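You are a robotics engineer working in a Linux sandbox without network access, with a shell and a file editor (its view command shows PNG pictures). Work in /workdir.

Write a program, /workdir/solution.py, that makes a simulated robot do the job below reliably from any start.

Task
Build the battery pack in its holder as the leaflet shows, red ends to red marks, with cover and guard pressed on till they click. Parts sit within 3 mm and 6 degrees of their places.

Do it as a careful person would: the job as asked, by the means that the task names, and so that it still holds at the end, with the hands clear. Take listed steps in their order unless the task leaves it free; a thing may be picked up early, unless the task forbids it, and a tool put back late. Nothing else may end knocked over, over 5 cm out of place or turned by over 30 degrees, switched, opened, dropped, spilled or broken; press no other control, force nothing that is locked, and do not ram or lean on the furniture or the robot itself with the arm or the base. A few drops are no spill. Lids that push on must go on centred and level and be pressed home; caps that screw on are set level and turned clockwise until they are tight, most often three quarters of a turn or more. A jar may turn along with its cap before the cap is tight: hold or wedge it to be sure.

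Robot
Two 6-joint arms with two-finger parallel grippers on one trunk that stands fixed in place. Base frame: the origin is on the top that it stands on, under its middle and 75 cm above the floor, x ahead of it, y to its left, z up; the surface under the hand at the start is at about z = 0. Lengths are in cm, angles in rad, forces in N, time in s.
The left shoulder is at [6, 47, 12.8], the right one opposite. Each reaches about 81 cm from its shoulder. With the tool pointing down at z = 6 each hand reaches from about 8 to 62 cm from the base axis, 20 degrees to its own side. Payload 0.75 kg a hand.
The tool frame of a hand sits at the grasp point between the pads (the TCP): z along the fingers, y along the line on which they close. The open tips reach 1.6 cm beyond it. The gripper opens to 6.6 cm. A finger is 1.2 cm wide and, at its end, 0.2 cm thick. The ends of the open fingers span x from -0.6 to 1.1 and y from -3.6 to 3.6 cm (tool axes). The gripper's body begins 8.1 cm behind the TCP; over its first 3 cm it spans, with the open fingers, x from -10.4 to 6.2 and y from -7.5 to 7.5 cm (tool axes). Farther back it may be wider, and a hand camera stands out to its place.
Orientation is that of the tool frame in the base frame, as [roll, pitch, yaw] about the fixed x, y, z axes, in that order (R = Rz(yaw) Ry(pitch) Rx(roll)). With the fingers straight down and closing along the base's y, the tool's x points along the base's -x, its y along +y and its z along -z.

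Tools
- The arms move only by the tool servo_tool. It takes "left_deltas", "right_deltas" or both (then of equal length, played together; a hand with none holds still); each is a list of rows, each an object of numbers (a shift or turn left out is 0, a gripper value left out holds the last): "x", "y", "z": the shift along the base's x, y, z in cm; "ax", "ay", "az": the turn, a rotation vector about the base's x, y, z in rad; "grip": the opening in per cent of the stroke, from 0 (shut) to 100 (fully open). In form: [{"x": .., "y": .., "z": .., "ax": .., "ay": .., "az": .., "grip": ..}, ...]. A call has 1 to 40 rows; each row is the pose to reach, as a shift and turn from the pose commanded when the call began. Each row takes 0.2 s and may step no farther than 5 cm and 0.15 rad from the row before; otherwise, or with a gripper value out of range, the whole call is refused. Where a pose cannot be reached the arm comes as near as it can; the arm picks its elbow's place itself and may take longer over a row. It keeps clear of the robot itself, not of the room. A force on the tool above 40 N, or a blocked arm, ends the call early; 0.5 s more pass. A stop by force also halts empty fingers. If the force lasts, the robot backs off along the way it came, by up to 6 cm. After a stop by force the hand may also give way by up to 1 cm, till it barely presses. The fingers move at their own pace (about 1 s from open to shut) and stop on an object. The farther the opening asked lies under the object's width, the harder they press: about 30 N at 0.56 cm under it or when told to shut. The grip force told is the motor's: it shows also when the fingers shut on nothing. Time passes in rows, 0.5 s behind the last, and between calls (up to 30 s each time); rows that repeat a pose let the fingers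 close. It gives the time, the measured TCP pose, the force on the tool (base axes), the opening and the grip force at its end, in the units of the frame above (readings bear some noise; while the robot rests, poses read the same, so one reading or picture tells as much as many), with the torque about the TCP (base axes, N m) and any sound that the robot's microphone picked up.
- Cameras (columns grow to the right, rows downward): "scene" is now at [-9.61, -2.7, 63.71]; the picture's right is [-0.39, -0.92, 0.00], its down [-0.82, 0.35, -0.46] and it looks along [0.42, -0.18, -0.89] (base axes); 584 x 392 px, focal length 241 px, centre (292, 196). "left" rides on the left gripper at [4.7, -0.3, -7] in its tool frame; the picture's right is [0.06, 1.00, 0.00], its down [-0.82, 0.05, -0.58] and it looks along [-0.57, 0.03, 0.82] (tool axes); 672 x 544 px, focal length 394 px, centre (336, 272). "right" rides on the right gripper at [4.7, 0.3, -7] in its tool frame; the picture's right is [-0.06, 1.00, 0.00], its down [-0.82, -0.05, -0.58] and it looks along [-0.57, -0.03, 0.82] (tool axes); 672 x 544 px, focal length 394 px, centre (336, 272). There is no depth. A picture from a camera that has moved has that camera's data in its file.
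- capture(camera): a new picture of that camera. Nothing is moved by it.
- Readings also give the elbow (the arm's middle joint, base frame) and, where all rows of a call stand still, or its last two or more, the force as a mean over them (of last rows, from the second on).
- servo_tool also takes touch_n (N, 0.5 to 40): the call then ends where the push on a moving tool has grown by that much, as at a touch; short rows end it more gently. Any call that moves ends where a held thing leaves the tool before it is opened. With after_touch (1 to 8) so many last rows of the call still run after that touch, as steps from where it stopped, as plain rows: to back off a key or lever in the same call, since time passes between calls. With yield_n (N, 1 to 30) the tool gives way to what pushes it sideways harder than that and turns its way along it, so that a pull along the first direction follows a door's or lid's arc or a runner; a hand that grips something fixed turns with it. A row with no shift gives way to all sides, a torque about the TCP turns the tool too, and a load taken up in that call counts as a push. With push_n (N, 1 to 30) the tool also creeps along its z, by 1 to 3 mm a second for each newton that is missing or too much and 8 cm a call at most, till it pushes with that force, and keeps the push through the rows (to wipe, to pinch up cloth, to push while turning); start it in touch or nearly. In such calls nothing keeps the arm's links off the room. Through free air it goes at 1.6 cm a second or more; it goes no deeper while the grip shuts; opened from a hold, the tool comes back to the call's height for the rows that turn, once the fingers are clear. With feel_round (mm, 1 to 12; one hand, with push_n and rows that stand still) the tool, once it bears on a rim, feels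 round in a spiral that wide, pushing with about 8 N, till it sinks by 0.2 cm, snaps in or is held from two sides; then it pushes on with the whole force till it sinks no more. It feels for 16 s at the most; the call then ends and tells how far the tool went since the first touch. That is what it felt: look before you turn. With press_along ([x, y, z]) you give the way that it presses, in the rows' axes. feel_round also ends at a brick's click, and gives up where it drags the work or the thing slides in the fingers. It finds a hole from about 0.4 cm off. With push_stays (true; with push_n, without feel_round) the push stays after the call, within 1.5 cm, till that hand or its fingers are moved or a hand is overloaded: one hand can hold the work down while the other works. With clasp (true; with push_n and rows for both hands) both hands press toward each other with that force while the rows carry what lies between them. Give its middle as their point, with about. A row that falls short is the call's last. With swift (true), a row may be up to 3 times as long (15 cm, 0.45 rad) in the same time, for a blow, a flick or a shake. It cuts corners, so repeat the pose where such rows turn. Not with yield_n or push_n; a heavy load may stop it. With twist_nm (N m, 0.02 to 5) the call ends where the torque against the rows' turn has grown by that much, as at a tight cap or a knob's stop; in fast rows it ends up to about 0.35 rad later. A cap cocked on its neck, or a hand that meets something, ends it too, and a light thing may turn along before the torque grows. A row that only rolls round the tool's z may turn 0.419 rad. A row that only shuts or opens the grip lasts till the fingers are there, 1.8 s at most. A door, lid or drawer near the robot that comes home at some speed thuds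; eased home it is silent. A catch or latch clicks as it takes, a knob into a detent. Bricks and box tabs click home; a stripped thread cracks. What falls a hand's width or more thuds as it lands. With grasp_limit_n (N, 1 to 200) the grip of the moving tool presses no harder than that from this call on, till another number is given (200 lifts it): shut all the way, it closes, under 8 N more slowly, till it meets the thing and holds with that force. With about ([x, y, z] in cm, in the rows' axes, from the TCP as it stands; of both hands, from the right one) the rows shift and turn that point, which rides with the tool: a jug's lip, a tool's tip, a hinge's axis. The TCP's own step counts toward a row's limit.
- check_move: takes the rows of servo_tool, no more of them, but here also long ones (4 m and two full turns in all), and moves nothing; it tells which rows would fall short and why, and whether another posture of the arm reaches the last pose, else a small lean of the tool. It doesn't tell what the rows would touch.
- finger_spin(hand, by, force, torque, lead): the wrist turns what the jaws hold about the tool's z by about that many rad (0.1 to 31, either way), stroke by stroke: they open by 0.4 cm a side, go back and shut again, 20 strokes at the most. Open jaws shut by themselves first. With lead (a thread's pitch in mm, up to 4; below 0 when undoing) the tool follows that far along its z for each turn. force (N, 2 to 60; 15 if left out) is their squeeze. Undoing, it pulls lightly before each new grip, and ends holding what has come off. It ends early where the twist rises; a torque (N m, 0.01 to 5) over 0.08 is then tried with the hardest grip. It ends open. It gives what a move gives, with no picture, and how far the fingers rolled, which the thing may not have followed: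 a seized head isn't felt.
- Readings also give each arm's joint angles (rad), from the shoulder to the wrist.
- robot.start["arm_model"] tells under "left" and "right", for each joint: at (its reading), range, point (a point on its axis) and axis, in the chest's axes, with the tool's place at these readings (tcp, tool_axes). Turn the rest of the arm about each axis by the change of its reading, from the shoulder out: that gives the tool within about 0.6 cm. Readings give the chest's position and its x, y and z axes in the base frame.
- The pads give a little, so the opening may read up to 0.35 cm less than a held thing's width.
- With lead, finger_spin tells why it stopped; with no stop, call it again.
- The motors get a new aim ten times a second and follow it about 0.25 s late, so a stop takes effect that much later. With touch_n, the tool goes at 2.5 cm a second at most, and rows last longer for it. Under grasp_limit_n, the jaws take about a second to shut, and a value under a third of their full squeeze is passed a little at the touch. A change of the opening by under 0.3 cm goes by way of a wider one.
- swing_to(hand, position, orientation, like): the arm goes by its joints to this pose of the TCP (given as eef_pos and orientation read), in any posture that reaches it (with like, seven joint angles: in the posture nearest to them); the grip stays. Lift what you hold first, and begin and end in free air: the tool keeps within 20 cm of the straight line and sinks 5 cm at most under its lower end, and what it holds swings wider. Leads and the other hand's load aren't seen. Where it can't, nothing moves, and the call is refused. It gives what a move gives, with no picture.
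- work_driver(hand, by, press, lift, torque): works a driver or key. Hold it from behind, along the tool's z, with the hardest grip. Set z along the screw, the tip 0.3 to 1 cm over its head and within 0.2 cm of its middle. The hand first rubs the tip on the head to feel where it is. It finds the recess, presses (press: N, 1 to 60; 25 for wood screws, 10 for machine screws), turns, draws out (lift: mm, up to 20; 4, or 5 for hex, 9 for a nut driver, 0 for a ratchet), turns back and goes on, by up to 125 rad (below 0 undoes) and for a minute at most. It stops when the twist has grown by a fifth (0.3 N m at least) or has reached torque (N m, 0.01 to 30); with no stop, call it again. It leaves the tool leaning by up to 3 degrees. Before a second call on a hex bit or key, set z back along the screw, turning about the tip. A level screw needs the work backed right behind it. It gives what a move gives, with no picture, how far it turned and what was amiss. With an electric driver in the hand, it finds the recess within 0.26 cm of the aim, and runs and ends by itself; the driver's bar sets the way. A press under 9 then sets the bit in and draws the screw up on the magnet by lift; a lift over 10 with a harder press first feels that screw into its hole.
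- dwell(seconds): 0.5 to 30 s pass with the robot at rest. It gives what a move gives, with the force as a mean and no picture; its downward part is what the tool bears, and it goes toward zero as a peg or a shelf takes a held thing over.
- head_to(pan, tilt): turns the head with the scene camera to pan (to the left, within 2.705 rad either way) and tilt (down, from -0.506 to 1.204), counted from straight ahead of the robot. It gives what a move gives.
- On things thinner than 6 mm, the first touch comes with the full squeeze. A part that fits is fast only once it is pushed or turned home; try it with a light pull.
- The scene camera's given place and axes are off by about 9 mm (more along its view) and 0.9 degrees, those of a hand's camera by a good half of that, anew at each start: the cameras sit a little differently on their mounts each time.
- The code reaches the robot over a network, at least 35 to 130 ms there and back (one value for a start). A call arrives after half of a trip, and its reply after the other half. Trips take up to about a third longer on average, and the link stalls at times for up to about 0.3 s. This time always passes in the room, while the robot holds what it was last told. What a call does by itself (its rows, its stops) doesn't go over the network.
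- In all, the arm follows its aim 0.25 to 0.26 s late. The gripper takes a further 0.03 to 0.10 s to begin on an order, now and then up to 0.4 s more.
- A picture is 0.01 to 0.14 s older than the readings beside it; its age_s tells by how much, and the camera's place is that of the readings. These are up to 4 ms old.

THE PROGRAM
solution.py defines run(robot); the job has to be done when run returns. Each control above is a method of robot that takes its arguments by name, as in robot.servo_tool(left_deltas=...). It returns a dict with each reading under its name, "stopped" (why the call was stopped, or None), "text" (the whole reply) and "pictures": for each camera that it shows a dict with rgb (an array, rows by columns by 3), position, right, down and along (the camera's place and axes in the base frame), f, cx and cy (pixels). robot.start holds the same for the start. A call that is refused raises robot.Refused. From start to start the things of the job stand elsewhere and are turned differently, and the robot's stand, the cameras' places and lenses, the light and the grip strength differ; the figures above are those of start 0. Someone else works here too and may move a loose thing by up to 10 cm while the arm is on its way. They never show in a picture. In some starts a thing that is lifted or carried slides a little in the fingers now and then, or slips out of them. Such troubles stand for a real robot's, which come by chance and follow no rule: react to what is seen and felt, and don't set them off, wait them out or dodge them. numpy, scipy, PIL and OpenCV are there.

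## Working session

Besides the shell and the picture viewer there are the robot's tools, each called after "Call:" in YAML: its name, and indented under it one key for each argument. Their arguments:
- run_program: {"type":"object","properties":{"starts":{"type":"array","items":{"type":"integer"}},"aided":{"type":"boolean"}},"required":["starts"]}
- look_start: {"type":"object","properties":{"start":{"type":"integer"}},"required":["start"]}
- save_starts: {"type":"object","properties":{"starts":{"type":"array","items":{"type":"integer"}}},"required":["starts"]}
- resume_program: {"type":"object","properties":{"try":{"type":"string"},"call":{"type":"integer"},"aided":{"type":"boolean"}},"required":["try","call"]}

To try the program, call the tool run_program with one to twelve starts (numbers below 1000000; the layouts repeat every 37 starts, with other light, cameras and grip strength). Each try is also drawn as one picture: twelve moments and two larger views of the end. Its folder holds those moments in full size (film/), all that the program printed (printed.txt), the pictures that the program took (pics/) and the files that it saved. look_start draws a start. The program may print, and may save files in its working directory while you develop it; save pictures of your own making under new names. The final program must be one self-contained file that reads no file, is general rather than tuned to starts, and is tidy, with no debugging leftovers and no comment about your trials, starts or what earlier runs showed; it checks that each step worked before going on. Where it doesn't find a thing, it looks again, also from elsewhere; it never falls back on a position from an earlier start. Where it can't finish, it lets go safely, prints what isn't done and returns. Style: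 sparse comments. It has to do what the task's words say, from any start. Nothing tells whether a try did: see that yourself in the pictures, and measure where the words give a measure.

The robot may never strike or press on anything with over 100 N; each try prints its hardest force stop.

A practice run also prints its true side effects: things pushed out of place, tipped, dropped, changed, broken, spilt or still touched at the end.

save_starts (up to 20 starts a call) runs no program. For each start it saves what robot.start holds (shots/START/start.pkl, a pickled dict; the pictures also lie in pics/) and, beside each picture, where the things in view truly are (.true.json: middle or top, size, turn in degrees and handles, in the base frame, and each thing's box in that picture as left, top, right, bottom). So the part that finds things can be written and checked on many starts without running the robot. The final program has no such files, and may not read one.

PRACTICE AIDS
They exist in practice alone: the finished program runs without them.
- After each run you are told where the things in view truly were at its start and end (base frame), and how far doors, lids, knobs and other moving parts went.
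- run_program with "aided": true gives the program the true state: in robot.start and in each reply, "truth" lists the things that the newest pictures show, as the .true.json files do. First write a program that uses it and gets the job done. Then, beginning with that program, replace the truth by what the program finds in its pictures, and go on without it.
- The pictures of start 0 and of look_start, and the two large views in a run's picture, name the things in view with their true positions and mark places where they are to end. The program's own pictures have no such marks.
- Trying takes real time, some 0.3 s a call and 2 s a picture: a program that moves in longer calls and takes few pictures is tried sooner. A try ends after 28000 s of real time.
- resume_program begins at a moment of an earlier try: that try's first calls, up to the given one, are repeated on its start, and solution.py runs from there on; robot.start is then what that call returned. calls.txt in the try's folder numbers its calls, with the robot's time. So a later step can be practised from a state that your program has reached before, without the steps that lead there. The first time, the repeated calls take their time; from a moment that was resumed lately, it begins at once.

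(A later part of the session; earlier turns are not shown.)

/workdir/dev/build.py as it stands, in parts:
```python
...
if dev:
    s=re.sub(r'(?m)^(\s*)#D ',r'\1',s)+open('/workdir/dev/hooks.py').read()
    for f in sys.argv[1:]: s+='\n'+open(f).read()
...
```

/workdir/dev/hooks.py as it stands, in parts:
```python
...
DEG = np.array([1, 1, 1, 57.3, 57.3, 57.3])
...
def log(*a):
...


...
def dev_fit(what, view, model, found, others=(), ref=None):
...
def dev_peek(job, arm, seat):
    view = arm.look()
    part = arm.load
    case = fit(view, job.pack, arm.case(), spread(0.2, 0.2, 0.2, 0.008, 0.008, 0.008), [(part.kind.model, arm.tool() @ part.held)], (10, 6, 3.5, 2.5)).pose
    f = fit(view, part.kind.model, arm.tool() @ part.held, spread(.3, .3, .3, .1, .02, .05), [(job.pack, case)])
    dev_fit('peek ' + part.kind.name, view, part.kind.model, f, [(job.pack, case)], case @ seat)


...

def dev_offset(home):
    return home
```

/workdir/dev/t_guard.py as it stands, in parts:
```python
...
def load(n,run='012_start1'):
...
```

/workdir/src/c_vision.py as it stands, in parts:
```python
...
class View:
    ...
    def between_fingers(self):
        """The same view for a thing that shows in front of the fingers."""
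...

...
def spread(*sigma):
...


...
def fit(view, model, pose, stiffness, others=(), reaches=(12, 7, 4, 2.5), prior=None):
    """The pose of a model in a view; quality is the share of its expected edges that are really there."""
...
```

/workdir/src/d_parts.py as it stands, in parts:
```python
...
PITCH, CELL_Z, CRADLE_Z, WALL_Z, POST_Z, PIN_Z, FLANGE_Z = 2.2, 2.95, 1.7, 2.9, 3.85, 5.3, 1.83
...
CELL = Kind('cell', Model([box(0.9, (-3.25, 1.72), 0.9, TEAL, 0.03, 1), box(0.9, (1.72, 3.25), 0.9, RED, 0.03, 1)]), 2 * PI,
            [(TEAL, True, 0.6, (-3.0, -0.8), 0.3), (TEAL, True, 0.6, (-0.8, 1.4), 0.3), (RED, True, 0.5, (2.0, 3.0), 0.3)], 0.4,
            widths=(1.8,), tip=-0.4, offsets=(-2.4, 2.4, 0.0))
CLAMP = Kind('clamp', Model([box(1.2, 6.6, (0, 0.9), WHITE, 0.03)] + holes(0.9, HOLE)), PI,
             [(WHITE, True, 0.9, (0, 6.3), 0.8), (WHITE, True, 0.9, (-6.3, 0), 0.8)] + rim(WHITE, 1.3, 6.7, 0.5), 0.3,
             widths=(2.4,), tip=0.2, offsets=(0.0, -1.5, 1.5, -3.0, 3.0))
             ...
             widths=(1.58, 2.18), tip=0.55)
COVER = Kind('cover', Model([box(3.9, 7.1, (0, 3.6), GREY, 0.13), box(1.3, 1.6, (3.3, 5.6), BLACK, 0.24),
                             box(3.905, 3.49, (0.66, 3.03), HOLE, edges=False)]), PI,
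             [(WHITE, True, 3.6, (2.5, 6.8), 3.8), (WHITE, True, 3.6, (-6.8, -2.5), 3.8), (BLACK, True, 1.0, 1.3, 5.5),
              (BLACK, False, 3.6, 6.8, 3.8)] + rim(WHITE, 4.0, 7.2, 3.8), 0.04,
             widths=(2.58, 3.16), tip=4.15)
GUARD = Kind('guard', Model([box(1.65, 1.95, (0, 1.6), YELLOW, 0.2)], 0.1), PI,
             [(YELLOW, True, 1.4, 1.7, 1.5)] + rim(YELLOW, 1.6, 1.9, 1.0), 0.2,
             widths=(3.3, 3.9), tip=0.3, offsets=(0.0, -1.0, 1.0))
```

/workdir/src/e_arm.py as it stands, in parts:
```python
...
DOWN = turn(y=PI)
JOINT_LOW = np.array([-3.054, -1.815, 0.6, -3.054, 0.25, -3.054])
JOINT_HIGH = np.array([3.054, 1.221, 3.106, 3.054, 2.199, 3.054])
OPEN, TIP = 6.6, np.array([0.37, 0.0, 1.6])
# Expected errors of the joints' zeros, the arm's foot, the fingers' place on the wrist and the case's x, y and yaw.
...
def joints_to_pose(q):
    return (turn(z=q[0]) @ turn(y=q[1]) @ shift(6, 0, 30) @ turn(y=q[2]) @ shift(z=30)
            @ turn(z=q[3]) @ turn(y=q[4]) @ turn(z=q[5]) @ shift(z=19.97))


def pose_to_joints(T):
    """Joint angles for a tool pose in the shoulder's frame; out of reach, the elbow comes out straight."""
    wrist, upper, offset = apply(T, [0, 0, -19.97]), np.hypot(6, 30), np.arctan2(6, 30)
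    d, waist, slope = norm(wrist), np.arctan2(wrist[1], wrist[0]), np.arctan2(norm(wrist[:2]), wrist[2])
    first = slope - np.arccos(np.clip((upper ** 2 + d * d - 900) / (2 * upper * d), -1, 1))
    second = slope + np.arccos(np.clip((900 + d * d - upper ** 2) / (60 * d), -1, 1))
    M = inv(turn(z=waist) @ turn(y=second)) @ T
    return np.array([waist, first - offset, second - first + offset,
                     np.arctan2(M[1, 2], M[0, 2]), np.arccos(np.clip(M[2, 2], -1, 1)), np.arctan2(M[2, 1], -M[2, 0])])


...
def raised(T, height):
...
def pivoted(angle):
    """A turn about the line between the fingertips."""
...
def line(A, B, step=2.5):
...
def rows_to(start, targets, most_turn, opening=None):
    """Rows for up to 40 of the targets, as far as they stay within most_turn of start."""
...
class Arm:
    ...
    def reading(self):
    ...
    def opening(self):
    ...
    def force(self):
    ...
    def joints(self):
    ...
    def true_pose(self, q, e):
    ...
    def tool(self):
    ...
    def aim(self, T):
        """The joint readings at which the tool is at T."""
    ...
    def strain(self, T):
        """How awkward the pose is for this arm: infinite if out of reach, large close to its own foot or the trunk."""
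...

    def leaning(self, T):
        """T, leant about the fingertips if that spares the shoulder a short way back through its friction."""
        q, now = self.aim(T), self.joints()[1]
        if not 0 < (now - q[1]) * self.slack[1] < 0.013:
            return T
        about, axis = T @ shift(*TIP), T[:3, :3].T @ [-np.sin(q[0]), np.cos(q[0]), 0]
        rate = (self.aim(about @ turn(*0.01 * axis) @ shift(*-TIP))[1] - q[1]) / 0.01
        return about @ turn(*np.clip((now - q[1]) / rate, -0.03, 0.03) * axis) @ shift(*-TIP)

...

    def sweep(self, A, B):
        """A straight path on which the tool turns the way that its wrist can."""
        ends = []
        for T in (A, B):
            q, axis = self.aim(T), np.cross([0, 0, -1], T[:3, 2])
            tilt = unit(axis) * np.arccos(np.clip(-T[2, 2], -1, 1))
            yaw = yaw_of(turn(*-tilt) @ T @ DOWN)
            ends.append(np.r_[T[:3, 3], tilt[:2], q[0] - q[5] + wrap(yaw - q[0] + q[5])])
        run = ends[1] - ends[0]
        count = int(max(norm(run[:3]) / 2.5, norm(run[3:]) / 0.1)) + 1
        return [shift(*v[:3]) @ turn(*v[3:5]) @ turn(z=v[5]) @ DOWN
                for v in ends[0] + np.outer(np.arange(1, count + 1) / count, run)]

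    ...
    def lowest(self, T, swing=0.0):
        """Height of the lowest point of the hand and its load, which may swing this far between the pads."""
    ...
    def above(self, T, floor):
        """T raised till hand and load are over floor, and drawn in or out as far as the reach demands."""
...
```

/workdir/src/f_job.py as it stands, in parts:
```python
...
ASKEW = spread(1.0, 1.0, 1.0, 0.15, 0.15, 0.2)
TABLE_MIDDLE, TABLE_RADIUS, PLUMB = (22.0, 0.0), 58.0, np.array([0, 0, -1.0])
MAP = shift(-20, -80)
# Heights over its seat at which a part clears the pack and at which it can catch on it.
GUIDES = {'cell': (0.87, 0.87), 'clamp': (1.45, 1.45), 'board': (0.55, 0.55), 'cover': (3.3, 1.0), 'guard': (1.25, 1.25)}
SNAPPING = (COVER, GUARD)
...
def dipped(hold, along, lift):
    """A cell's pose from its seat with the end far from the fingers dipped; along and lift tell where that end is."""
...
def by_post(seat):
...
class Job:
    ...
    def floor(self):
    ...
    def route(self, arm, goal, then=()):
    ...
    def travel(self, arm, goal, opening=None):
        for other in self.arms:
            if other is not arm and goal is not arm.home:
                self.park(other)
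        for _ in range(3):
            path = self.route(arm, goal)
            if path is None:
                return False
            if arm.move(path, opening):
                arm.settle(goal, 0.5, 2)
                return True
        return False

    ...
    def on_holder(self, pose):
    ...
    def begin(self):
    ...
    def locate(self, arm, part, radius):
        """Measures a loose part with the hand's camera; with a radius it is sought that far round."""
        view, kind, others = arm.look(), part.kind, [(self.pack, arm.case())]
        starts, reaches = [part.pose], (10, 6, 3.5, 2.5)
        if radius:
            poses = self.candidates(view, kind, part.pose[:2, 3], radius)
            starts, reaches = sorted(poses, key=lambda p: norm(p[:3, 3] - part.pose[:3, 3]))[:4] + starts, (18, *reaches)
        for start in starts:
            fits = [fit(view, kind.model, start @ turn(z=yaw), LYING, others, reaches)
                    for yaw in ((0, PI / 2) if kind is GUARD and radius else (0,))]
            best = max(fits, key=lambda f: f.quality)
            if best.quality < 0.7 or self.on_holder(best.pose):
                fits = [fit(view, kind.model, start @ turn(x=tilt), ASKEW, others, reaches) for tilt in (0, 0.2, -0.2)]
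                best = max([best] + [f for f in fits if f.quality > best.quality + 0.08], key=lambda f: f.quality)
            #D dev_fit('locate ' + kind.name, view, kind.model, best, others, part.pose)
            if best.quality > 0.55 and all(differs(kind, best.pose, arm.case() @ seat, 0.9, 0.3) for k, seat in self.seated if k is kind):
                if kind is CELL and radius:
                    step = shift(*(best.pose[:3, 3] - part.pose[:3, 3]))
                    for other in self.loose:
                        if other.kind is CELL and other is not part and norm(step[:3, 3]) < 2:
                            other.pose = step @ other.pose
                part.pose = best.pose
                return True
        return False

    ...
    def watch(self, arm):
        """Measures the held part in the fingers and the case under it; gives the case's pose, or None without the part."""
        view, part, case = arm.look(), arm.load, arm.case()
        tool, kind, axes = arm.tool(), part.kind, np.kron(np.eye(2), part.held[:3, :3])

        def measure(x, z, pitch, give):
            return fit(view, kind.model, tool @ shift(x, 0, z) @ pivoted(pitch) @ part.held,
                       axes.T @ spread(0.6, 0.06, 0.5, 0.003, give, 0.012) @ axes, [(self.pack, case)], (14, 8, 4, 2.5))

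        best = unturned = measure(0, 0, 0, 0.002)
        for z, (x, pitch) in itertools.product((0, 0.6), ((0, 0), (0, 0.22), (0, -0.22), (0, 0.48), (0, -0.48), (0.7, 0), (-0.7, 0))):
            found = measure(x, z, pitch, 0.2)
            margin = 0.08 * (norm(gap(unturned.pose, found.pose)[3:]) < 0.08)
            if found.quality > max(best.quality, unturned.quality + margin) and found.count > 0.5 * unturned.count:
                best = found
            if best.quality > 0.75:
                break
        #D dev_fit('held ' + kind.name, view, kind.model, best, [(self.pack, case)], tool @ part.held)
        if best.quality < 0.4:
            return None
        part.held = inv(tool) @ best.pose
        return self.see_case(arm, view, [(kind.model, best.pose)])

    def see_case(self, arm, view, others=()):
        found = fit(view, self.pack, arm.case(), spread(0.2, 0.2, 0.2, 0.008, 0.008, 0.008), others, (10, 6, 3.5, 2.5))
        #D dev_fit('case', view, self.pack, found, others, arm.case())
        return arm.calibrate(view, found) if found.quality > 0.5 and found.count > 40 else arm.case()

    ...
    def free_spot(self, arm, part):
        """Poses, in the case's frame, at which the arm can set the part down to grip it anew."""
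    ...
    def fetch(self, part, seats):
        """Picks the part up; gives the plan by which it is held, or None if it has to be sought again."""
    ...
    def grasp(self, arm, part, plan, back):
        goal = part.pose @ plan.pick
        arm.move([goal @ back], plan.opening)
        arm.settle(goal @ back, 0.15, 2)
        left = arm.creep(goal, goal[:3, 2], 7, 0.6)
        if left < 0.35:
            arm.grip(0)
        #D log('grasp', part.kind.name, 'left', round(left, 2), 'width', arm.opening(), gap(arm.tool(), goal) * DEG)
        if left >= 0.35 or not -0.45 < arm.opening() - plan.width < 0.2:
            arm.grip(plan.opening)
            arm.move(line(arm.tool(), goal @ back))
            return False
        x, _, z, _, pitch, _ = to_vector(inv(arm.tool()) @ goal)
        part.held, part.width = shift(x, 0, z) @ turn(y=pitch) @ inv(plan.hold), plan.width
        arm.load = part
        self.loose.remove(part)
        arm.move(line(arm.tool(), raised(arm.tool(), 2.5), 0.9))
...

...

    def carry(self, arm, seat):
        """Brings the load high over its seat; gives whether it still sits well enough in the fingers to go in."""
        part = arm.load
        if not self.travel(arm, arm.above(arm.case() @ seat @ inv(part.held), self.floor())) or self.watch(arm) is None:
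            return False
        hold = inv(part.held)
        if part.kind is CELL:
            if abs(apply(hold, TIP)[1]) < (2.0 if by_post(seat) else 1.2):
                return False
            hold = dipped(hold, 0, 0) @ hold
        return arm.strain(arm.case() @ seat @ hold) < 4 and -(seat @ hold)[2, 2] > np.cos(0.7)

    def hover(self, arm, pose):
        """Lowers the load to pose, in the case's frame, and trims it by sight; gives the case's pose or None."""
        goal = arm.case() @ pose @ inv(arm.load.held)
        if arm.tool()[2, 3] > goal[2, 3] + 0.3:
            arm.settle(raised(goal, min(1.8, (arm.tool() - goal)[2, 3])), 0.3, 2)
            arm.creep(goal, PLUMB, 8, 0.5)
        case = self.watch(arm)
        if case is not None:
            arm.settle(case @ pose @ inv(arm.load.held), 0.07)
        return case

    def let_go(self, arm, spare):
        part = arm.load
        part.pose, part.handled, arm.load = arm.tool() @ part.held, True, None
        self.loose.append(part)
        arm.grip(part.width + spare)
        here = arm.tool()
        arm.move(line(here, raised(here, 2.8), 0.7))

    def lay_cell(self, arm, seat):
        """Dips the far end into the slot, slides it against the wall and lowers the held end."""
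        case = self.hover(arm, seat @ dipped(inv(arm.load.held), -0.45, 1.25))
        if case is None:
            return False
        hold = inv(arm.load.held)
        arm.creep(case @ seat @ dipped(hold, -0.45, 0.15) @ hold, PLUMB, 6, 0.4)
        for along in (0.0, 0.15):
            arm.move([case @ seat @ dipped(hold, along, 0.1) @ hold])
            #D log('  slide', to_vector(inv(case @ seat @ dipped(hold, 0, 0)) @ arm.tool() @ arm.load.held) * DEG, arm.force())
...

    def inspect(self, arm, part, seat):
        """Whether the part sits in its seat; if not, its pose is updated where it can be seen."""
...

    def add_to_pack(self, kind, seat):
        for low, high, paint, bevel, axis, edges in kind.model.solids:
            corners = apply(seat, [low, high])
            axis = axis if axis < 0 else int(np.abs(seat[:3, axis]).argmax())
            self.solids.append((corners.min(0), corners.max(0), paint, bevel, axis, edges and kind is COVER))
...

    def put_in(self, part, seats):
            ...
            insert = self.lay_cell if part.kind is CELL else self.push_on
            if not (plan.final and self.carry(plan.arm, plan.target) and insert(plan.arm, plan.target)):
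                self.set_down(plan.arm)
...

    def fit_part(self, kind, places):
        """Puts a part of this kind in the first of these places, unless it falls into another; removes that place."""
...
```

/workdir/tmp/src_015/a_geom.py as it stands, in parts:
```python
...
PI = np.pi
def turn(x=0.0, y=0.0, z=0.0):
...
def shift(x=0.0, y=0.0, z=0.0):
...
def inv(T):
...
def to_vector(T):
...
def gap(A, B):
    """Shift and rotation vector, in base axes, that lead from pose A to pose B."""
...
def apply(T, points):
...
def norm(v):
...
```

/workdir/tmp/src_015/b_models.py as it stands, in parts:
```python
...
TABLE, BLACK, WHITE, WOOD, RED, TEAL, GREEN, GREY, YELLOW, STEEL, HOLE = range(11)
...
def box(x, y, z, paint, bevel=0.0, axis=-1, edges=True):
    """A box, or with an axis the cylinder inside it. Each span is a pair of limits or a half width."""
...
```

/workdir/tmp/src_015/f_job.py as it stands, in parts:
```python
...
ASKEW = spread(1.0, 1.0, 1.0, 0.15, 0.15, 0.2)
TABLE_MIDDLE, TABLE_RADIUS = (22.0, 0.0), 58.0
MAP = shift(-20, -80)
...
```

```bash
cd /workdir; python3 - <<'EOF'
p='src/d_parts.py'; s=open(p).read()
s=s.replace("box(1.3, 1.6, (3.3, 5.6), BLACK, 0.24)","box(1.3, 1.6, (3.65, 5.6), BLACK, 0.24)")
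open(p,'w').write(s)

p='src/e_arm.py'; s=open(p).read()
s=s.replace("OPEN, TIP = 6.6, np.array([0.37, 0.0, 1.6])","OPEN, TIP, WRIST, PLUMB = 6.6, np.array([0.37, 0.0, 1.6]), np.array([0.0, 0.0, -19.97]), np.array([0.0, 0.0, -1.0])")
s=s.replace("@ turn(z=q[5]) @ shift(z=19.97))","@ turn(z=q[5]) @ shift(*-WRIST))")
s=s.replace("apply(T, [0, 0, -19.97]), np.hypot","apply(T, WRIST), np.hypot")
old=s[s.index("    def leaning(self"):s.index("    def sweep(self")]
new='''    def leaning(self, T, way=PLUMB):
        """T, leant slightly about the fingertips so that the wrist need only move along way: the big joints stick."""
        tips, wrist = apply(T, [TIP, WRIST])
        aside = apply(self.tool(), WRIST) - wrist
        aside -= (aside @ way) * way
        if norm(aside) > 0.35:
            return T
        return shift(*tips) @ turn(*np.cross(wrist - tips, aside) / norm(wrist - tips) ** 2) @ shift(*-tips) @ T

    def servo(self, rows):
        """Plays the rows; gives whether they ran to their end."""
        stopped = self.link.servo(**{self.name + '_deltas': rows})
        if stopped:
            self.slack = np.zeros(6)
        if self.load is not None and self.opening() < self.load.width - 0.6:
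            raise Dropped
        return not stopped

    def move(self, path, opening=None):
        """Follows the path from where the tool is, taking up each joint's friction whenever it reverses."""
        start, turned, slack, targets = self.reading(), self.joints(), self.slack, []
        play = np.array([3, 8 + 0.19 * norm(start[:2, 3] - self.shoulder[:2, 3]), 4.5, 3, 3, 3]) / 1000
        for T in path:
            q = self.aim(T)
            turns = np.abs(q - turned) > LEAST_REVERSAL
            slack = np.where(turns, np.sign(q - turned), slack)
            turned = np.where(turns | ((q - turned) * slack >= 0), q, turned)
            targets += line(targets[-1] if targets else start, self.shoulder @ joints_to_pose(turned + play * (slack - self.slack)), 4.8)
        self.slack = slack
        targets.append(targets[-1])
        while targets:
            rows = rows_to(start, targets, 2.9, opening)
            if not self.servo(rows):
                return False
            start, targets = targets[len(rows) - 1], targets[len(rows):]
        return True

    def grip(self, opening):
        self.servo(rows_to(DOWN, [DOWN] * 4, 1, opening))

    def unbend(self):
        """Lifts the hand by the shoulder and turns the joints back from their limits."""
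        q = self.joints()
        run = np.clip(q - [0, 0.2, 0, 0, 0, 0], JOINT_LOW + 0.25, JOINT_HIGH - 0.25) - q
        self.move([self.true_pose(q + share * run, self.errors) for share in np.linspace(0.2, 1, 5)])

    def settle(self, T, within, tries, way=PLUMB):
        """Corrects the tool toward T; along way it may stay a little off."""
        for _ in range(tries):
            along = gap(T, self.tool())[:3] @ way
            goal = self.leaning(shift(*way * along * (abs(along) < 0.25)) @ T, way)
            v = gap(self.tool(), goal)
            if norm(v[:3]) < within and norm(v[3:]) < 0.006 + 0.05 * within:
                break
            self.move(line(self.tool(), goal))
        #D if within < 0.2: log('  settle', _, gap(self.tool(), T) * DEG)

    def creep(self, goal, limit, step, way=PLUMB, steer=True):
        """Goes to goal along way in short steps till a force resists or something clicks; gives the distance left."""
        free, clicks = None, self.link.clicks
        for _ in range(int(norm(gap(self.tool(), goal)[:3]) / step + limit / 2) + 4):
            here = self.tool()
            left = gap(here, goal)[:3] @ way
            if left < 0.05 or self.link.clicks > clicks:
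                break
            ahead = self.leaning(shift(*-way * max(0, left - step)) @ goal, way) if steer else shift(*way * min(left, step)) @ here
            if not self.move([ahead]):
                break
            push = -self.force() @ way
            free = np.clip(push, 1.5, 6.0) if free is None else free
            #D log('  creep', gap(self.tool(), goal) * DEG, 'F', self.force(), 'w', self.opening())
            if push - free > limit and gap(here, self.tool())[:3] @ way < 0.6 * min(left, step):
                break
        return gap(self.tool(), goal)[:3] @ way

'''
s=s.replace(old,new)
s=s.replace("OPEN, TIP, WRIST","LEAST_REVERSAL = np.array([0.002, 0.003, 0.003, 0.0015, 0.0015, 0.003])\nOPEN, TIP, WRIST")
s=s.replace("np.cross([0, 0, -1], T[:3, 2])","np.cross(PLUMB, T[:3, 2])")
open(p,'w').write(s)

p='src/f_job.py'; s=open(p).read()
s=s.replace("TABLE_MIDDLE, TABLE_RADIUS, PLUMB = (22.0, 0.0), 58.0, np.array([0, 0, -1.0])","TABLE_MIDDLE, TABLE_RADIUS = (22.0, 0.0), 58.0")
s=s.replace("'guard': (1.25, 1.25)","'guard': (1.3, 1.3)")
s=s.replace('''        for _ in range(3):
            path = self.route(arm, goal)
''','''        for _ in range(3):
            if arm.strain(arm.tool()) == np.inf:
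                arm.unbend()
            path = self.route(arm, goal)
''')
s=s.replace('''            if best.quality < 0.7 or self.on_holder(best.pose):
                fits = [fit(view, kind.model, start @ turn(x=tilt), ASKEW, others, reaches) for tilt in (0, 0.2, -0.2)]
                best = max([best] + [f for f in fits if f.quality > best.quality + 0.08], key=lambda f: f.quality)
''','''            if best.quality < 0.62 or self.on_holder(best.pose):
                fits = [fit(view, kind.model, start @ turn(x=tilt), ASKEW, others, reaches) for tilt in (0, 0.2, -0.2)]
                best = max([best] + [f for f in fits if f.quality > best.quality + 0.12], key=lambda f: f.quality)
''')
old=s[s.index("        def measure(x, z, pitch, give):"):s.index("        return self.see_case(arm, view, [(kind.model, best.pose)])")]
new='''        clear = view.between_fingers() if kind in (CELL, CLAMP, GUARD) else view

        def measure(x, z, pitch, give):
            return fit(clear, kind.model, tool @ shift(x, 0, z) @ pivoted(pitch) @ part.held,
                       axes.T @ spread(0.6, 0.06, 0.5, give / 15, give, 0.012) @ axes, [(self.pack, case)], (14, 8, 4, 2.5))

        best = unturned = measure(0, 0, 0, 0.2 if kind is GUARD else 0.002)
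        for z, (x, pitch) in itertools.product((0, 0.6), ((0, 0), (0, 0.22), (0, -0.22), (0, 0.48), (0, -0.48), (0.7, 0), (-0.7, 0))):
            found = measure(x, z, pitch, 0.2)
            if found.quality > max(best.quality, unturned.quality + 0.08) and found.count > 0.5 * unturned.count:
                best = found
            if best.quality > 0.72:
                break
        #D dev_fit('held ' + kind.name, clear, kind.model, best, [(self.pack, case)], tool @ part.held)
        if best.quality < 0.4:
            return None
        part.held = inv(tool) @ best.pose
'''
s=s.replace(old,new)
s=s.replace('''        arm.settle(goal @ back, 0.15, 2)
        left = arm.creep(goal, goal[:3, 2], 7, 0.6)''','''        arm.settle(goal @ back, 0.12, 2, goal[:3, 2])
        left = arm.creep(goal, 7, 0.6, goal[:3, 2])''')
old=s[s.index("    def carry(self"):s.index("    def inspect(self")]
new='''    def carry(self, arm, seat):
        """Brings the load high over its seat; gives whether it still sits well enough in the fingers to go in."""
        part = arm.load
        if not self.travel(arm, arm.above(arm.case() @ seat @ inv(part.held), self.floor())) or self.watch(arm) is None:
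            return False
        hold = inv(part.held)
        if part.kind is CELL:
            if abs(apply(hold, TIP)[1]) < (2.0 if by_post(seat) else 1.2):
                return False
            hold = dipped(hold, 0, 0) @ hold
        home = arm.case() @ seat @ hold
        return max(arm.strain(home), arm.strain(raised(home, 4))) < 5 and home[:3, 2] @ PLUMB > np.cos(0.65)

    def hover(self, arm, pose):
        """Lowers the load to pose, in the case's frame, and trims it by sight; gives the case's pose or None."""
        goal = arm.case() @ pose @ inv(arm.load.held)
        arm.settle(raised(goal, 1.6), 0.3, 2)
        arm.creep(goal, 7, 0.55)
        before = arm.load.held
        case = self.watch(arm)
        if case is None or norm(gap(before, arm.load.held)[3:]) > 0.15:
            return None
        arm.settle(case @ pose @ inv(arm.load.held), 0.05, 4)
        return case

    def lift(self, arm, height):
        arm.move(line(arm.tool(), raised(arm.tool(), height), 0.7))

    def let_go(self, arm, spare):
        part = arm.load
        part.pose, part.handled, arm.load = arm.tool() @ part.held, True, None
        self.loose.append(part)
        arm.grip(part.width + spare)
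        self.lift(arm, 2.8)

    def lay_cell(self, arm, seat):
        """Dips the far end into the slot, slides it against the wall and lowers the held end."""
        case = None
        for _ in range(3):
            if case is None and self.carry(arm, seat):
                case = self.hover(arm, seat @ dipped(inv(arm.load.held), -0.45, 1.25))
        if case is None:
            return False
        hold = inv(arm.load.held)
        arm.creep(case @ seat @ dipped(hold, -0.45, 0.15) @ hold, 6, 0.4)
        for along in (0.0, 0.15):
            arm.move([case @ seat @ dipped(hold, along, 0.1) @ hold])
            #D log('  slide', to_vector(inv(case @ seat @ dipped(hold, 0, 0)) @ arm.tool() @ arm.load.held) * DEG, arm.force())
        tips = apply(arm.tool(), [TIP + (x, y, 0) for x in (-0.4, 0.4) for y in (-1, 1)])
        arm.creep(raised(arm.tool(), WALL_Z + 0.1 + case[2, 3] - tips[:, 2].min()), 9, 0.3, steer=False)
        #D dev_peek(self, arm, seat)
        self.let_go(arm, 0.3)
        return True

    def push_on(self, arm, seat):
        """Lowers the load gently over its guides and presses it home; where it catches, it is lifted and tried again."""
        kind, clicks = arm.load.kind, self.link.clicks
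        clear, entry = GUIDES[kind.name]
        for dx, dy in ((0, 0), (0, 0), (0.1, 0), (-0.1, 0), (0, 0.1), (0, -0.1)):
            if not self.carry(arm, seat):
                break
            case = self.hover(arm, shift(dx, dy, clear + 0.5) @ seat)
            if case is None:
                continue
            home = case @ shift(dx, dy) @ seat @ inv(arm.load.held)
            arm.creep(raised(home, entry + 0.45), 6, 0.5)
            arm.creep(raised(home, entry - 0.15), 3.5, 0.15)
            height = arm.creep(raised(home, -0.4), 5, 0.22, steer=False) - 0.4
            #D log('entered', kind.name, gap(home, arm.tool()) * DEG, arm.force())
            if kind in SNAPPING and height < entry - 0.4 and self.link.clicks == clicks:
                arm.creep(raised(home, -0.6), 24, 0.28, steer=False)
                #D log('pushed', kind.name, gap(home, arm.tool()) * DEG, arm.force(), 'clicks', self.link.clicks)
            #D dev_peek(self, arm, seat)
            if self.link.clicks > clicks:
                arm.move([raised(arm.tool(), -0.25)])
            if height < (entry - 0.4 if kind in SNAPPING else 0.25):
                self.let_go(arm, 1.2)
                return True
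            self.lift(arm, 1.5)
        return False

    def set_down(self, arm):
        """Lays the load on a free piece of table or, with no way there, on what is under it."""
        goals = sorted((arm.case() @ target @ inv(arm.load.held) for target in self.free_spot(arm, arm.load)), key=arm.strain)
        any(self.travel(arm, raised(goal, 3.5)) for goal in goals[:3])
        arm.creep(raised(arm.tool(), -arm.lowest(arm.tool()) - 0.4), 5, 0.4)
        self.let_go(arm, 1.2)

'''
s=s.replace(old,new)
s=s.replace("if not (plan.final and self.carry(plan.arm, plan.target) and insert(plan.arm, plan.target)):","if not (plan.final and insert(plan.arm, plan.target)):")
s=s.replace('''    def add_to_pack(self, kind, seat):
''','''    def add_to_pack(self, kind, seat):
        if kind is COVER:
            self.solids = [(*solid[:5], False) for solid in self.solids]
''')
s=s.replace("found.quality > 0.5 and found.count > 40","found.quality > 0.5 and found.count > 35")
open(p,'w').write(s)

p='dev/hooks.py'; s=open(p).read()
s=s.replace('''    f = fit(view, part.kind.model, arm.tool() @ part.held,''','''    view = view.between_fingers() if part.kind in (CELL, CLAMP, GUARD) else view
    f = fit(view, part.kind.model, arm.tool() @ part.held,''')
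s=s[:s.index("\n\ndef dev_offset")]
open(p,'w').write(s)
EOF
cat > dev/x_feel.py <<'EOF'

_offs = [(0, 0), (0.1, 0), (-0.1, 0), (0, 0.1), (0, -0.1), (0.2, 0), (-0.2, 0), (0, 0.2), (0, -0.2)]
def _build(self):
    self.begin()
    self.fit_part(COVER, [shift(z=2.0)])
    part = [p for p in self.loose if p.kind is GUARD][0]
    seat = shift(z=6.3)
    plan = self.fetch(part, [seat, seat @ turn(z=PI)])
    arm, seat = plan.arm, plan.target
    clear, entry = GUIDES['guard']
    for dx, dy in _offs:
        if not self.carry(arm, seat):
            break
        case = self.hover(arm, shift(dx, dy, clear + 0.5) @ seat)
        if case is None:
            continue
        home = case @ shift(dx, dy) @ seat @ inv(arm.load.held)
        arm.creep(raised(home, entry + 0.45), 6, 0.5)
        arm.creep(raised(home, entry - 0.15), 3.5, 0.15)
        log('TOUCH', dx, dy, gap(case @ seat, arm.tool() @ arm.load.held) * DEG, arm.force())
        arm.creep(raised(home, 0.85), 5, 0.22, steer=False)
        log('TRIAL', dx, dy, gap(case @ seat, arm.tool() @ arm.load.held) * DEG, arm.force())
        self.lift(arm, 1.5)
    self.push_on(arm, seat)
Job.build = _build
EOF
python3 dev/build.py dev/x_feel.py
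```

```text
1469 lines
```

Call:
run_program:
  starts: [1,15,32]

```text
start 1: the program ran to its end; ended at 383 s after 318 calls; force stops 0; side effects: none; picture: runs/018_start1/film.png
truly, at the start (base frame, cm): battery cell middle [22.8, 33.8, 1.7], turned -82.0 degrees; battery cell middle [23.5, 29.2, 1.7], turned -82.0 degrees; battery cell middle [24.1, 24.6, 1.7], turned -82.0 degrees; battery cell middle [24.8, 20.1, 1.7], turned -82.0 degrees; battery cell middle [25.4, 15.5, 1.7], turned -82.0 degrees; cell clamp middle [34.2, 35.4, 0.5], turned -116.0 degrees; circuit board middle [41.3, -3.5, 1.0], turned 63.0 degrees; pack cover middle [23.9, -29.2, 2.8], turned 47.0 degrees; terminal guard middle [26.3, -42.3, 0.8], turned 27.0 degrees; lower pack case middle [27.0, -4.0, 3.3], turned -90.0 degrees; cell cradle middle [24.1, 24.7, 0.6], turned -82.0 degrees; battery pack leaflet middle [52.8, 29.0, 13.3], turned -93.0 degrees; stereo camera leaflet middle [59.1, -28.0, 13.3], turned 90.0 degrees
truly, at the end (base frame, cm): battery cell middle [22.8, 33.8, 1.7], turned -82.0 degrees; battery cell middle [23.5, 29.2, 1.7], turned -82.0 degrees; battery cell middle [24.1, 24.6, 1.7], turned -82.0 degrees; battery cell middle [24.8, 20.1, 1.7], turned -82.0 degrees; battery cell middle [25.4, 15.5, 1.7], turned -82.0 degrees; cell clamp middle [34.2, 35.4, 0.5], turned -116.0 degrees; circuit board middle [41.3, -3.5, 1.0], turned 63.0 degrees; pack cover middle [27.0, -4.0, 4.8], turned -90.0 degrees; terminal guard middle [27.0, -4.0, 7.1], turned -90.0 degrees; cell cradle middle [24.1, 24.7, 0.6], turned -82.0 degrees; battery pack leaflet middle [52.8, 29.0, 13.3], turned -93.0 degrees; stereo camera leaflet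 middle [59.1, -28.0, 13.3], turned 90.0 degrees
81 n=90 f036_061 at [26.4  -3.39 -0.01] d [-0.01 -0.01 -0.01  0.15  0.03  0.02]
 339.9   calib right chi 3.1 local [-0.   -0.01 -0.01  0.15  0.03  0.02]
 344.6   settle 3 [ 0.07  0.   -0.26  0.35 -0.59  0.05]
 345.7   creep [-0.07 -0.07 -0.14 -0.08 -0.17 -0.31] F [ 3.4  7.6 -0.1] w 3.78
 346.7   creep [-0.19  0.03 -0.06  0.15  0.22  0.  ] F [3.5 8.2 0.3] w 3.78
 347.8   creep [ 0.15 -0.07 -0.01 -0.25 -0.67  0.49] F [ 1.2  3.8 -0.6] w 3.78
 348.8   creep [-0.07  0.07 -0.52  0.04  0.   -0.16] F [4.2 7.7 0.3] w 3.78
 349.8   creep [ 0.03 -0.02 -0.49 -0.29 -0.41 -0.06] F [ 2.7  5.7 -0.3] w 3.78
 350.9   creep [-0.1   0.01 -0.44 -0.2   0.06 -0.26] F [ 3.6  7.1 -0.3] w 3.78
 352.1   creep [ 0.1   0.02 -0.22 -0.45 -0.41  0.03] F [3.5 7.3 0.2] w 3.78
 353.2   creep [-0.08  0.05 -0.24 -0.41  0.05 -0.01] F [2.7 4.4 0.5] w 3.78
 354.2   creep [ 0.08 -0.05 -0.2  -0.78 -0.32  0.33] F [ 2.6  6.9 -0.5] w 3.78
 355.3   creep [-0.06  0.04 -0.05 -0.58  0.11  0.02] F [2.5 7.1 0.7] w 3.78
 356.3   creep [-0.05  0.03 -0.05 -0.58  0.11  0.02] F [4.2 6.5 0.5] w 3.78
 357.4   creep [ 0.09  0.05 -0.08 -0.68 -0.19  0.06] F [ 0.2  0.6 -2.8] w 3.78
 358.4   creep [ 0.04 -0.01 -1.6  -1.1   0.04 -0.09] F [3.  6.4 2.8] w 3.78
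 359.5   creep [ 0.03 -0.03 -1.6  -1.22  0.04 -0.21] F [3.4 6.7 1.7] w 3.78
 360.5   creep [ 0.02 -0.05 -1.5  -1.28  0.16 -0.19] F [1.7 5.7 0.6] w 3.78
 361.6   creep [ 0.05 -0.02 -1.43 -1.39  0.15 -0.18] F [2.8 4.9 1.4] w 3.78
 362.6   creep [ 0.05 -0.02 -1.43 -1.39  0.15 -0.18] F [2.1 4.9 0.3] w 3.78
 363.6   creep [ 0.04 -0.05 -1.22 -1.67  0.04 -0.05] F [2.8 5.6 1.2] w 3.78
 364.7   creep [ 0.04  0.01 -0.94 -1.78  0.04 -0.01] F [ 2.6  6.3 -0.6] w 3.78
 365.7   creep [ 0.04  0.01 -0.83 -1.9   0.16  0.  ] F [ 2.8  6.2 -0.1] w 3.78
 366.8   creep [ 0.03  0.02 -0.8  -1.95  0.16  0.01] F [3.2 6.3 1. ] w 3.78
 367.8   creep [ 0.03  0.   -0.6  -2.07  0.22 -0.09] F [3.2 6.3 0.1] w 3.78
 368.8   creep [ 0.03  0.   -0.61 -2.07  0.22 -0.09] F [2.  4.  0.4] w 3.78
 369.9   creep [ 0.04 -0.06 -0.48 -2.36  0.44 -0.07] F [3.4 4.  0.5] w 3.78
 370.9   creep [ 0.04 -0.05 -0.47 -2.36  0.44 -0.06] F [1.  3.3 1.5] w 3.78
 370.9 entered guard [-0.04  0.05  0.07  2.36 -0.44  0.06] [1.  3.3 1.5]
 372.0 REPLY None ['heard: snap']
 372.0   creep [ 0.01 -0.04 -0.52 -2.6   0.5  -0.04] F [2.2 3.7 2.5] w 3.78
 372.0 pushed guard [-0.01  0.04 -0.08  2.6  -0.5   0.04] [2.2 3.7 2.5] clicks 2
 372.0 peek guard q=0.77 n=172 f037_062 at [26.42 -3.29  6.2 ] d [ 0.04  0.08 -0.16  2.69 -0.27  0.02]

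start 15: the program ran to its end; ended at 353 s after 312 calls; force stops 0; side effects: none; picture: runs/018_start15/film.png
truly, at the start (base frame, cm): battery cell middle [11.7, 34.6, 1.7], turned -85.0 degrees; battery cell middle [12.1, 30.0, 1.7], turned -85.0 degrees; battery cell middle [12.6, 25.4, 1.7], turned -85.0 degrees; battery cell middle [13.0, 20.8, 1.7], turned -85.0 degrees; battery cell middle [13.4, 16.3, 1.7], turned -85.0 degrees; cell clamp middle [22.2, 29.1, 0.5], turned 79.0 degrees; circuit board middle [31.5, -49.2, 1.0], turned -130.0 degrees; pack cover middle [22.8, -28.9, 2.8], turned -26.0 degrees; terminal guard middle [3.8, -33.0, 0.8], turned -37.0 degrees; battery pack leaflet middle [44.4, 28.5, 13.3], turned -106.0 degrees; stereo camera leaflet middle [54.1, -28.0, 13.3], turned 90.0 degrees; lower pack case middle [22.0, -4.0, 3.3], turned -90.0 degrees; cell cradle middle [12.5, 25.5, 0.6], turned -85.0 degrees; camera cover middle [72.5, -8.5, 2.2], turned 90.0 degrees
truly, at the end (base frame, cm): battery cell middle [11.7, 34.6, 1.7], turned -85.0 degrees; battery cell middle [12.1, 30.0, 1.7], turned -85.0 degrees; battery cell middle [12.6, 25.4, 1.7], turned -85.0 degrees; battery cell middle [13.0, 20.8, 1.7], turned -85.0 degrees; battery cell middle [13.4, 16.3, 1.7], turned -85.0 degrees; cell clamp middle [22.2, 29.1, 0.5], turned 79.0 degrees; circuit board middle [31.5, -49.2, 1.0], turned -130.0 degrees; pack cover middle [22.0, -4.0, 4.8], turned -90.0 degrees; terminal guard middle [22.0, -4.0, 7.1], turned -90.0 degrees; battery pack leaflet middle [44.4, 28.5, 13.3], turned -106.0 degrees; cell cradle middle [12.5, 25.5, 0.6], turned -85.0 degrees; stereo camera leaflet middle [54.1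, -28.0, 13.3], turned 90.0 degrees; lower pack case middle [22.0, -4.0, 3.3], turned -90.0 degrees
28] F [1.7 2.2 2.7] w 3.8
 317.5   creep [-0.06  0.01 -0.27  0.11 -0.62  0.25] F [1.7 1.9 3. ] w 3.8
 318.4   creep [ 0.09  0.02 -0.09  0.02 -1.08 -0.17] F [1.4 2.3 2.5] w 3.8
 319.4   creep [ 0.08  0.02  0.04  0.06 -0.85  0.16] F [ 2.6  4.5 11.2] w 3.8
 319.4 TOUCH 0 -0.2 [-0.1  -0.22  1.13 -0.06  0.85 -0.16] [ 2.6  4.5 11.2]
 320.4   creep [ 0.06 -0.01 -0.27 -0.12 -0.74  0.15] F [ 1.4  1.8 11.7] w 3.8
 320.4 TRIAL 0 -0.2 [-0.08 -0.18  1.13  0.12  0.74 -0.15] [ 1.4  1.8 11.7]
 323.2 held guard q=0.75 n=102 f035_058 at [21.78 -3.6  10.47] d [ 0.    0.    0.    0.06 -0.04  0.02]
 323.2 case q=0.90 n=123 f035_059 at [21.91 -3.83 -0.01] d [-0.01  0.01 -0.01 -0.03  0.15 -0.01]
 323.2   calib right chi 3.5 local [-0.01  0.   -0.01 -0.04  0.15 -0.01]
 326.4   creep [ 0.02 -0.   -1.35 -0.11  0.9  -0.02] F [1.7 1.1 3. ] w 3.8
 327.4   creep [ 0.03 -0.01 -0.79  0.24  0.69  0.13] F [0.7 0.1 2.1] w 3.8
 328.3   creep [ 0.02 -0.   -0.27  0.34  0.65 -0.35] F [0.8 2.5 4. ] w 3.8
 329.3   creep [ 0.05  0.05  0.06  0.34  0.65 -0.4 ] F [1.  1.7 2.5] w 3.8
 329.3 held guard q=0.85 n=140 f036_060 at [21.89 -3.89  8.03] d [-0.    0.    0.    0.06 -0.07  0.05]
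 329.3 case q=0.95 n=157 f036_061 at [21.94 -3.82  0.03] d [ 0.02  0.    0.03  0.03 -0.27  0.01]
 329.3   calib right chi 3.4 local [ 0.02 -0.    0.03  0.05 -0.21  0.01]
 330.7   settle 1 [ 0.01  0.02  0.16  0.43  0.56 -0.  ]
 331.7   creep [ 0.01 -0.09 -0.45  0.04  0.55 -0.07] F [0.8 2.3 3.1] w 3.8
 332.7   creep [ 0.04  0.02 -0.24  0.26  0.44 -0.13] F [0.8 3.1 3.4] w 3.8
 333.6   creep [-0.04  0.1  -0.1   0.2   0.62 -0.28] F [-0.2  0.6  1.9] w 3.8
 334.6   creep [ 0.17 -0.08 -0.11 -0.1  -0.03 -0.02] F [0.1 1.5 3.6] w 3.8
 335.6   creep [-0.07  0.03  0.03  0.25  0.73 -0.12] F [0.4 0.8 3.8] w 3.8
 336.6   creep [-0.08  0.07 -1.3   0.14  0.84 -0.08] F [-0.3  0.9  2.1] w 3.8
 337.5   creep [-0.07  0.06 -1.19  0.13  0.96 -0.08] F [0.8 1.7 3. ] w 3.8
 338.5   creep [-0.05  0.06 -0.99  0.14  0.96  0.04] F [1.1 2.  1.5] w 3.8
 339.5   creep [-0.05  0.06 -0.69  0.14  0.9  -0.07] F [1.3 1.4 2.6] w 3.8
 340.4   creep [-0.06  0.07 -0.52  0.03  0.9  -0.1 ] F [2.1 3.3 3.2] w 3.8
 341.4   creep [-0.06  0.07 -0.36  0.14  0.91 -0.12] F [0.2 1.  4.2] w 3.8
 342.4 REPLY None ['heard: snap']
 342.4   creep [-0.03  0.02 -0.26  0.03  0.96 -0.03] F [1.5 1.5 7.8] w 3.8
 342.4 entered guard [ 0.03 -0.02 -0.14 -0.03 -0.96  0.03] [1.5 1.5 7.8]
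 342.4 peek guard q=0.79 n=103 f037_062 at [21.97 -3.85  6.17] d [ 0.02  0.01 -0.13 -0.24 -0.8   0.03]

start 32: the program ran to its end; ended at 367 s after 322 calls; force stops 0; side effects: none; picture: runs/018_start32/film.png
truly, at the start (base frame, cm): battery cell middle [30.6, 32.1, 1.7], turned -85.0 degrees; battery cell middle [30.9, 27.5, 1.7], turned -85.0 degrees; battery cell middle [31.3, 22.9, 1.7], turned -85.0 degrees; battery cell middle [31.7, 18.4, 1.7], turned -85.0 degrees; battery cell middle [32.1, 13.8, 1.7], turned -85.0 degrees; cell clamp middle [14.9, -2.6, 0.5], turned -73.0 degrees; circuit board middle [26.2, -21.6, 1.0], turned 22.0 degrees; pack cover middle [31.7, -36.8, 2.8], turned 72.0 degrees; terminal guard middle [8.0, -34.5, 0.8], turned -1.0 degrees; lower pack case middle [27.0, -4.0, 3.3], turned -90.0 degrees; cell cradle middle [31.3, 23.0, 0.6], turned -85.0 degrees; battery pack leaflet middle [49.5, 28.2, 13.3], turned -94.0 degrees; stereo camera leaflet middle [59.1, -28.0, 13.3], turned 90.0 degrees
truly, at the end (base frame, cm): battery cell middle [30.6, 32.1, 1.7], turned -85.0 degrees; battery cell middle [30.9, 27.5, 1.7], turned -85.0 degrees; battery cell middle [31.3, 22.9, 1.7], turned -85.0 degrees; battery cell middle [31.7, 18.4, 1.7], turned -85.0 degrees; battery cell middle [32.1, 13.8, 1.7], turned -85.0 degrees; cell clamp middle [14.9, -2.6, 0.5], turned -73.0 degrees; circuit board middle [26.2, -21.6, 1.0], turned 22.0 degrees; pack cover middle [27.0, -4.0, 4.8], turned -90.0 degrees; terminal guard middle [27.0, -4.0, 7.1], turned -90.0 degrees; cell cradle middle [31.3, 23.0, 0.6], turned -85.0 degrees; battery pack leaflet middle [49.5, 28.2, 13.3], turned -94.0 degrees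; stereo camera leaflet middle [59.1, -28.0, 13.3], turned 90.0 degrees; lower pack case middle [27.0, -4.0, 3.3], turned -90.0 degrees
3.8 local [ 0.03 -0.    0.01  0.1  -0.29 -0.01]
 331.7   settle 0 [-0.01  0.04  0.02  0.2  -0.76 -0.08]
 333.2   creep [-0.    0.03 -0.42  0.31 -0.87 -0.06] F [-0.6 -1.2  2. ] w 3.8
 334.2   creep [-0.05 -0.03 -0.31  0.2  -0.76  0.09] F [ 0.3 -0.5  2.1] w 3.8
 335.2   creep [-0.04  0.05 -0.15  0.2  -0.76  0.21] F [1.1 2.2 1.9] w 3.8
 336.1   creep [-0.05 -0.05  0.02 -0.29 -0.99  0.07] F [3.8 3.2 9.4] w 3.8
 336.1 TOUCH 0 -0.2 [ 0.02 -0.14  1.14  0.29  0.99 -0.07] [3.8 3.2 9.4]
 337.1   creep [-0.06 -0.12 -0.26 -0.56 -1.06  0.04] F [ 3.3  2.7 12.6] w 3.8
 337.1 TRIAL 0 -0.2 [ 0.03 -0.06  1.12  0.56  1.06 -0.04] [ 3.3  2.7 12.6]
 340.0 held guard q=0.87 n=139 f035_058 at [27.22 -3.8  10.57] d [ 0.    0.    0.01  0.02 -0.1   0.02]
 340.0 case q=0.90 n=122 f035_059 at [27.15 -4.02 -0.04] d [-0.03  0.02 -0.04  0.    0.1  -0.  ]
 340.0   calib right chi 3.8 local [-0.03  0.02 -0.04 -0.    0.1  -0.  ]
 342.5   creep [-0.11  0.   -1.62 -0.59  0.14 -0.11] F [0.7 2.4 2.5] w 3.8
 343.7   creep [-0.06  0.03 -1.07 -0.59  0.14  0.  ] F [1.1 3.  2.6] w 3.8
 344.7   creep [ 0.03  0.06 -0.49 -0.31 -0.26  0.26] F [0.7 0.4 2.8] w 3.8
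 345.6   creep [-0.02 -0.01 -0.01 -0.37 -0.26  0.28] F [0.7 2.2 3.4] w 3.8
 345.6 held guard q=0.87 n=139 f036_060 at [27.18 -4.01  8.11] d [-0.    0.   -0.   -0.    0.14  0.  ]
 345.6 case q=0.91 n=155 f036_061 at [27.22 -4.02  0.03] d [ 0.04  0.02  0.03  0.18 -0.35 -0.13]
 345.6   calib right chi 3.9 local [ 0.04  0.02  0.03  0.17 -0.35 -0.12]
 345.6   settle 0 [-0.03 -0.02  0.03 -0.18 -0.75  0.14]
 347.1   creep [-0.02 -0.02 -0.43 -0.13 -0.75  0.12] F [-0.1  1.   2.6] w 3.8
 348.1   creep [-0.   -0.04 -0.31 -0.18 -0.75  0.14] F [1.4 2.  2.5] w 3.8
 349.1   creep [-0.06 -0.02 -0.   -0.19 -0.52  0.08] F [1.2 2.3 3. ] w 3.8
 350.1   creep [-0.03  0.01 -1.29 -0.24 -0.58  0.32] F [1.8 2.9 2.3] w 3.8
 351.0   creep [-0.07  0.   -1.18 -0.3  -0.46  0.22] F [1.7 2.8 3.2] w 3.8
 352.0   creep [-0.02  0.02 -1.   -0.3  -0.46  0.22] F [1.8 2.  2.9] w 3.8
 353.0   creep [-0.03  0.04 -0.77 -0.3  -0.46  0.22] F [1.  2.5 2.3] w 3.8
 354.0   creep [-0.03  0.03 -0.63 -0.41 -0.47  0.14] F [0.8 2.5 3.3] w 3.8
 355.0   creep [-0.06  0.   -0.46 -0.41 -0.47  0.14] F [0.8 2.5 2. ] w 3.8
 356.0 REPLY None ['heard: snap']
 356.0   creep [-0.07  0.01 -0.23 -0.41 -0.47  0.14] F [1.4 2.2 5.6] w 3.8
 356.0 entered guard [ 0.07 -0.01 -0.17  0.41  0.47 -0.14] [1.4 2.2 5.6]
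 356.0 peek guard q=0.87 n=139 f037_062 at [27.24 -4.04  6.16] d [ 0.   -0.03 -0.17 -0.09 -0.1  -0.28]
```

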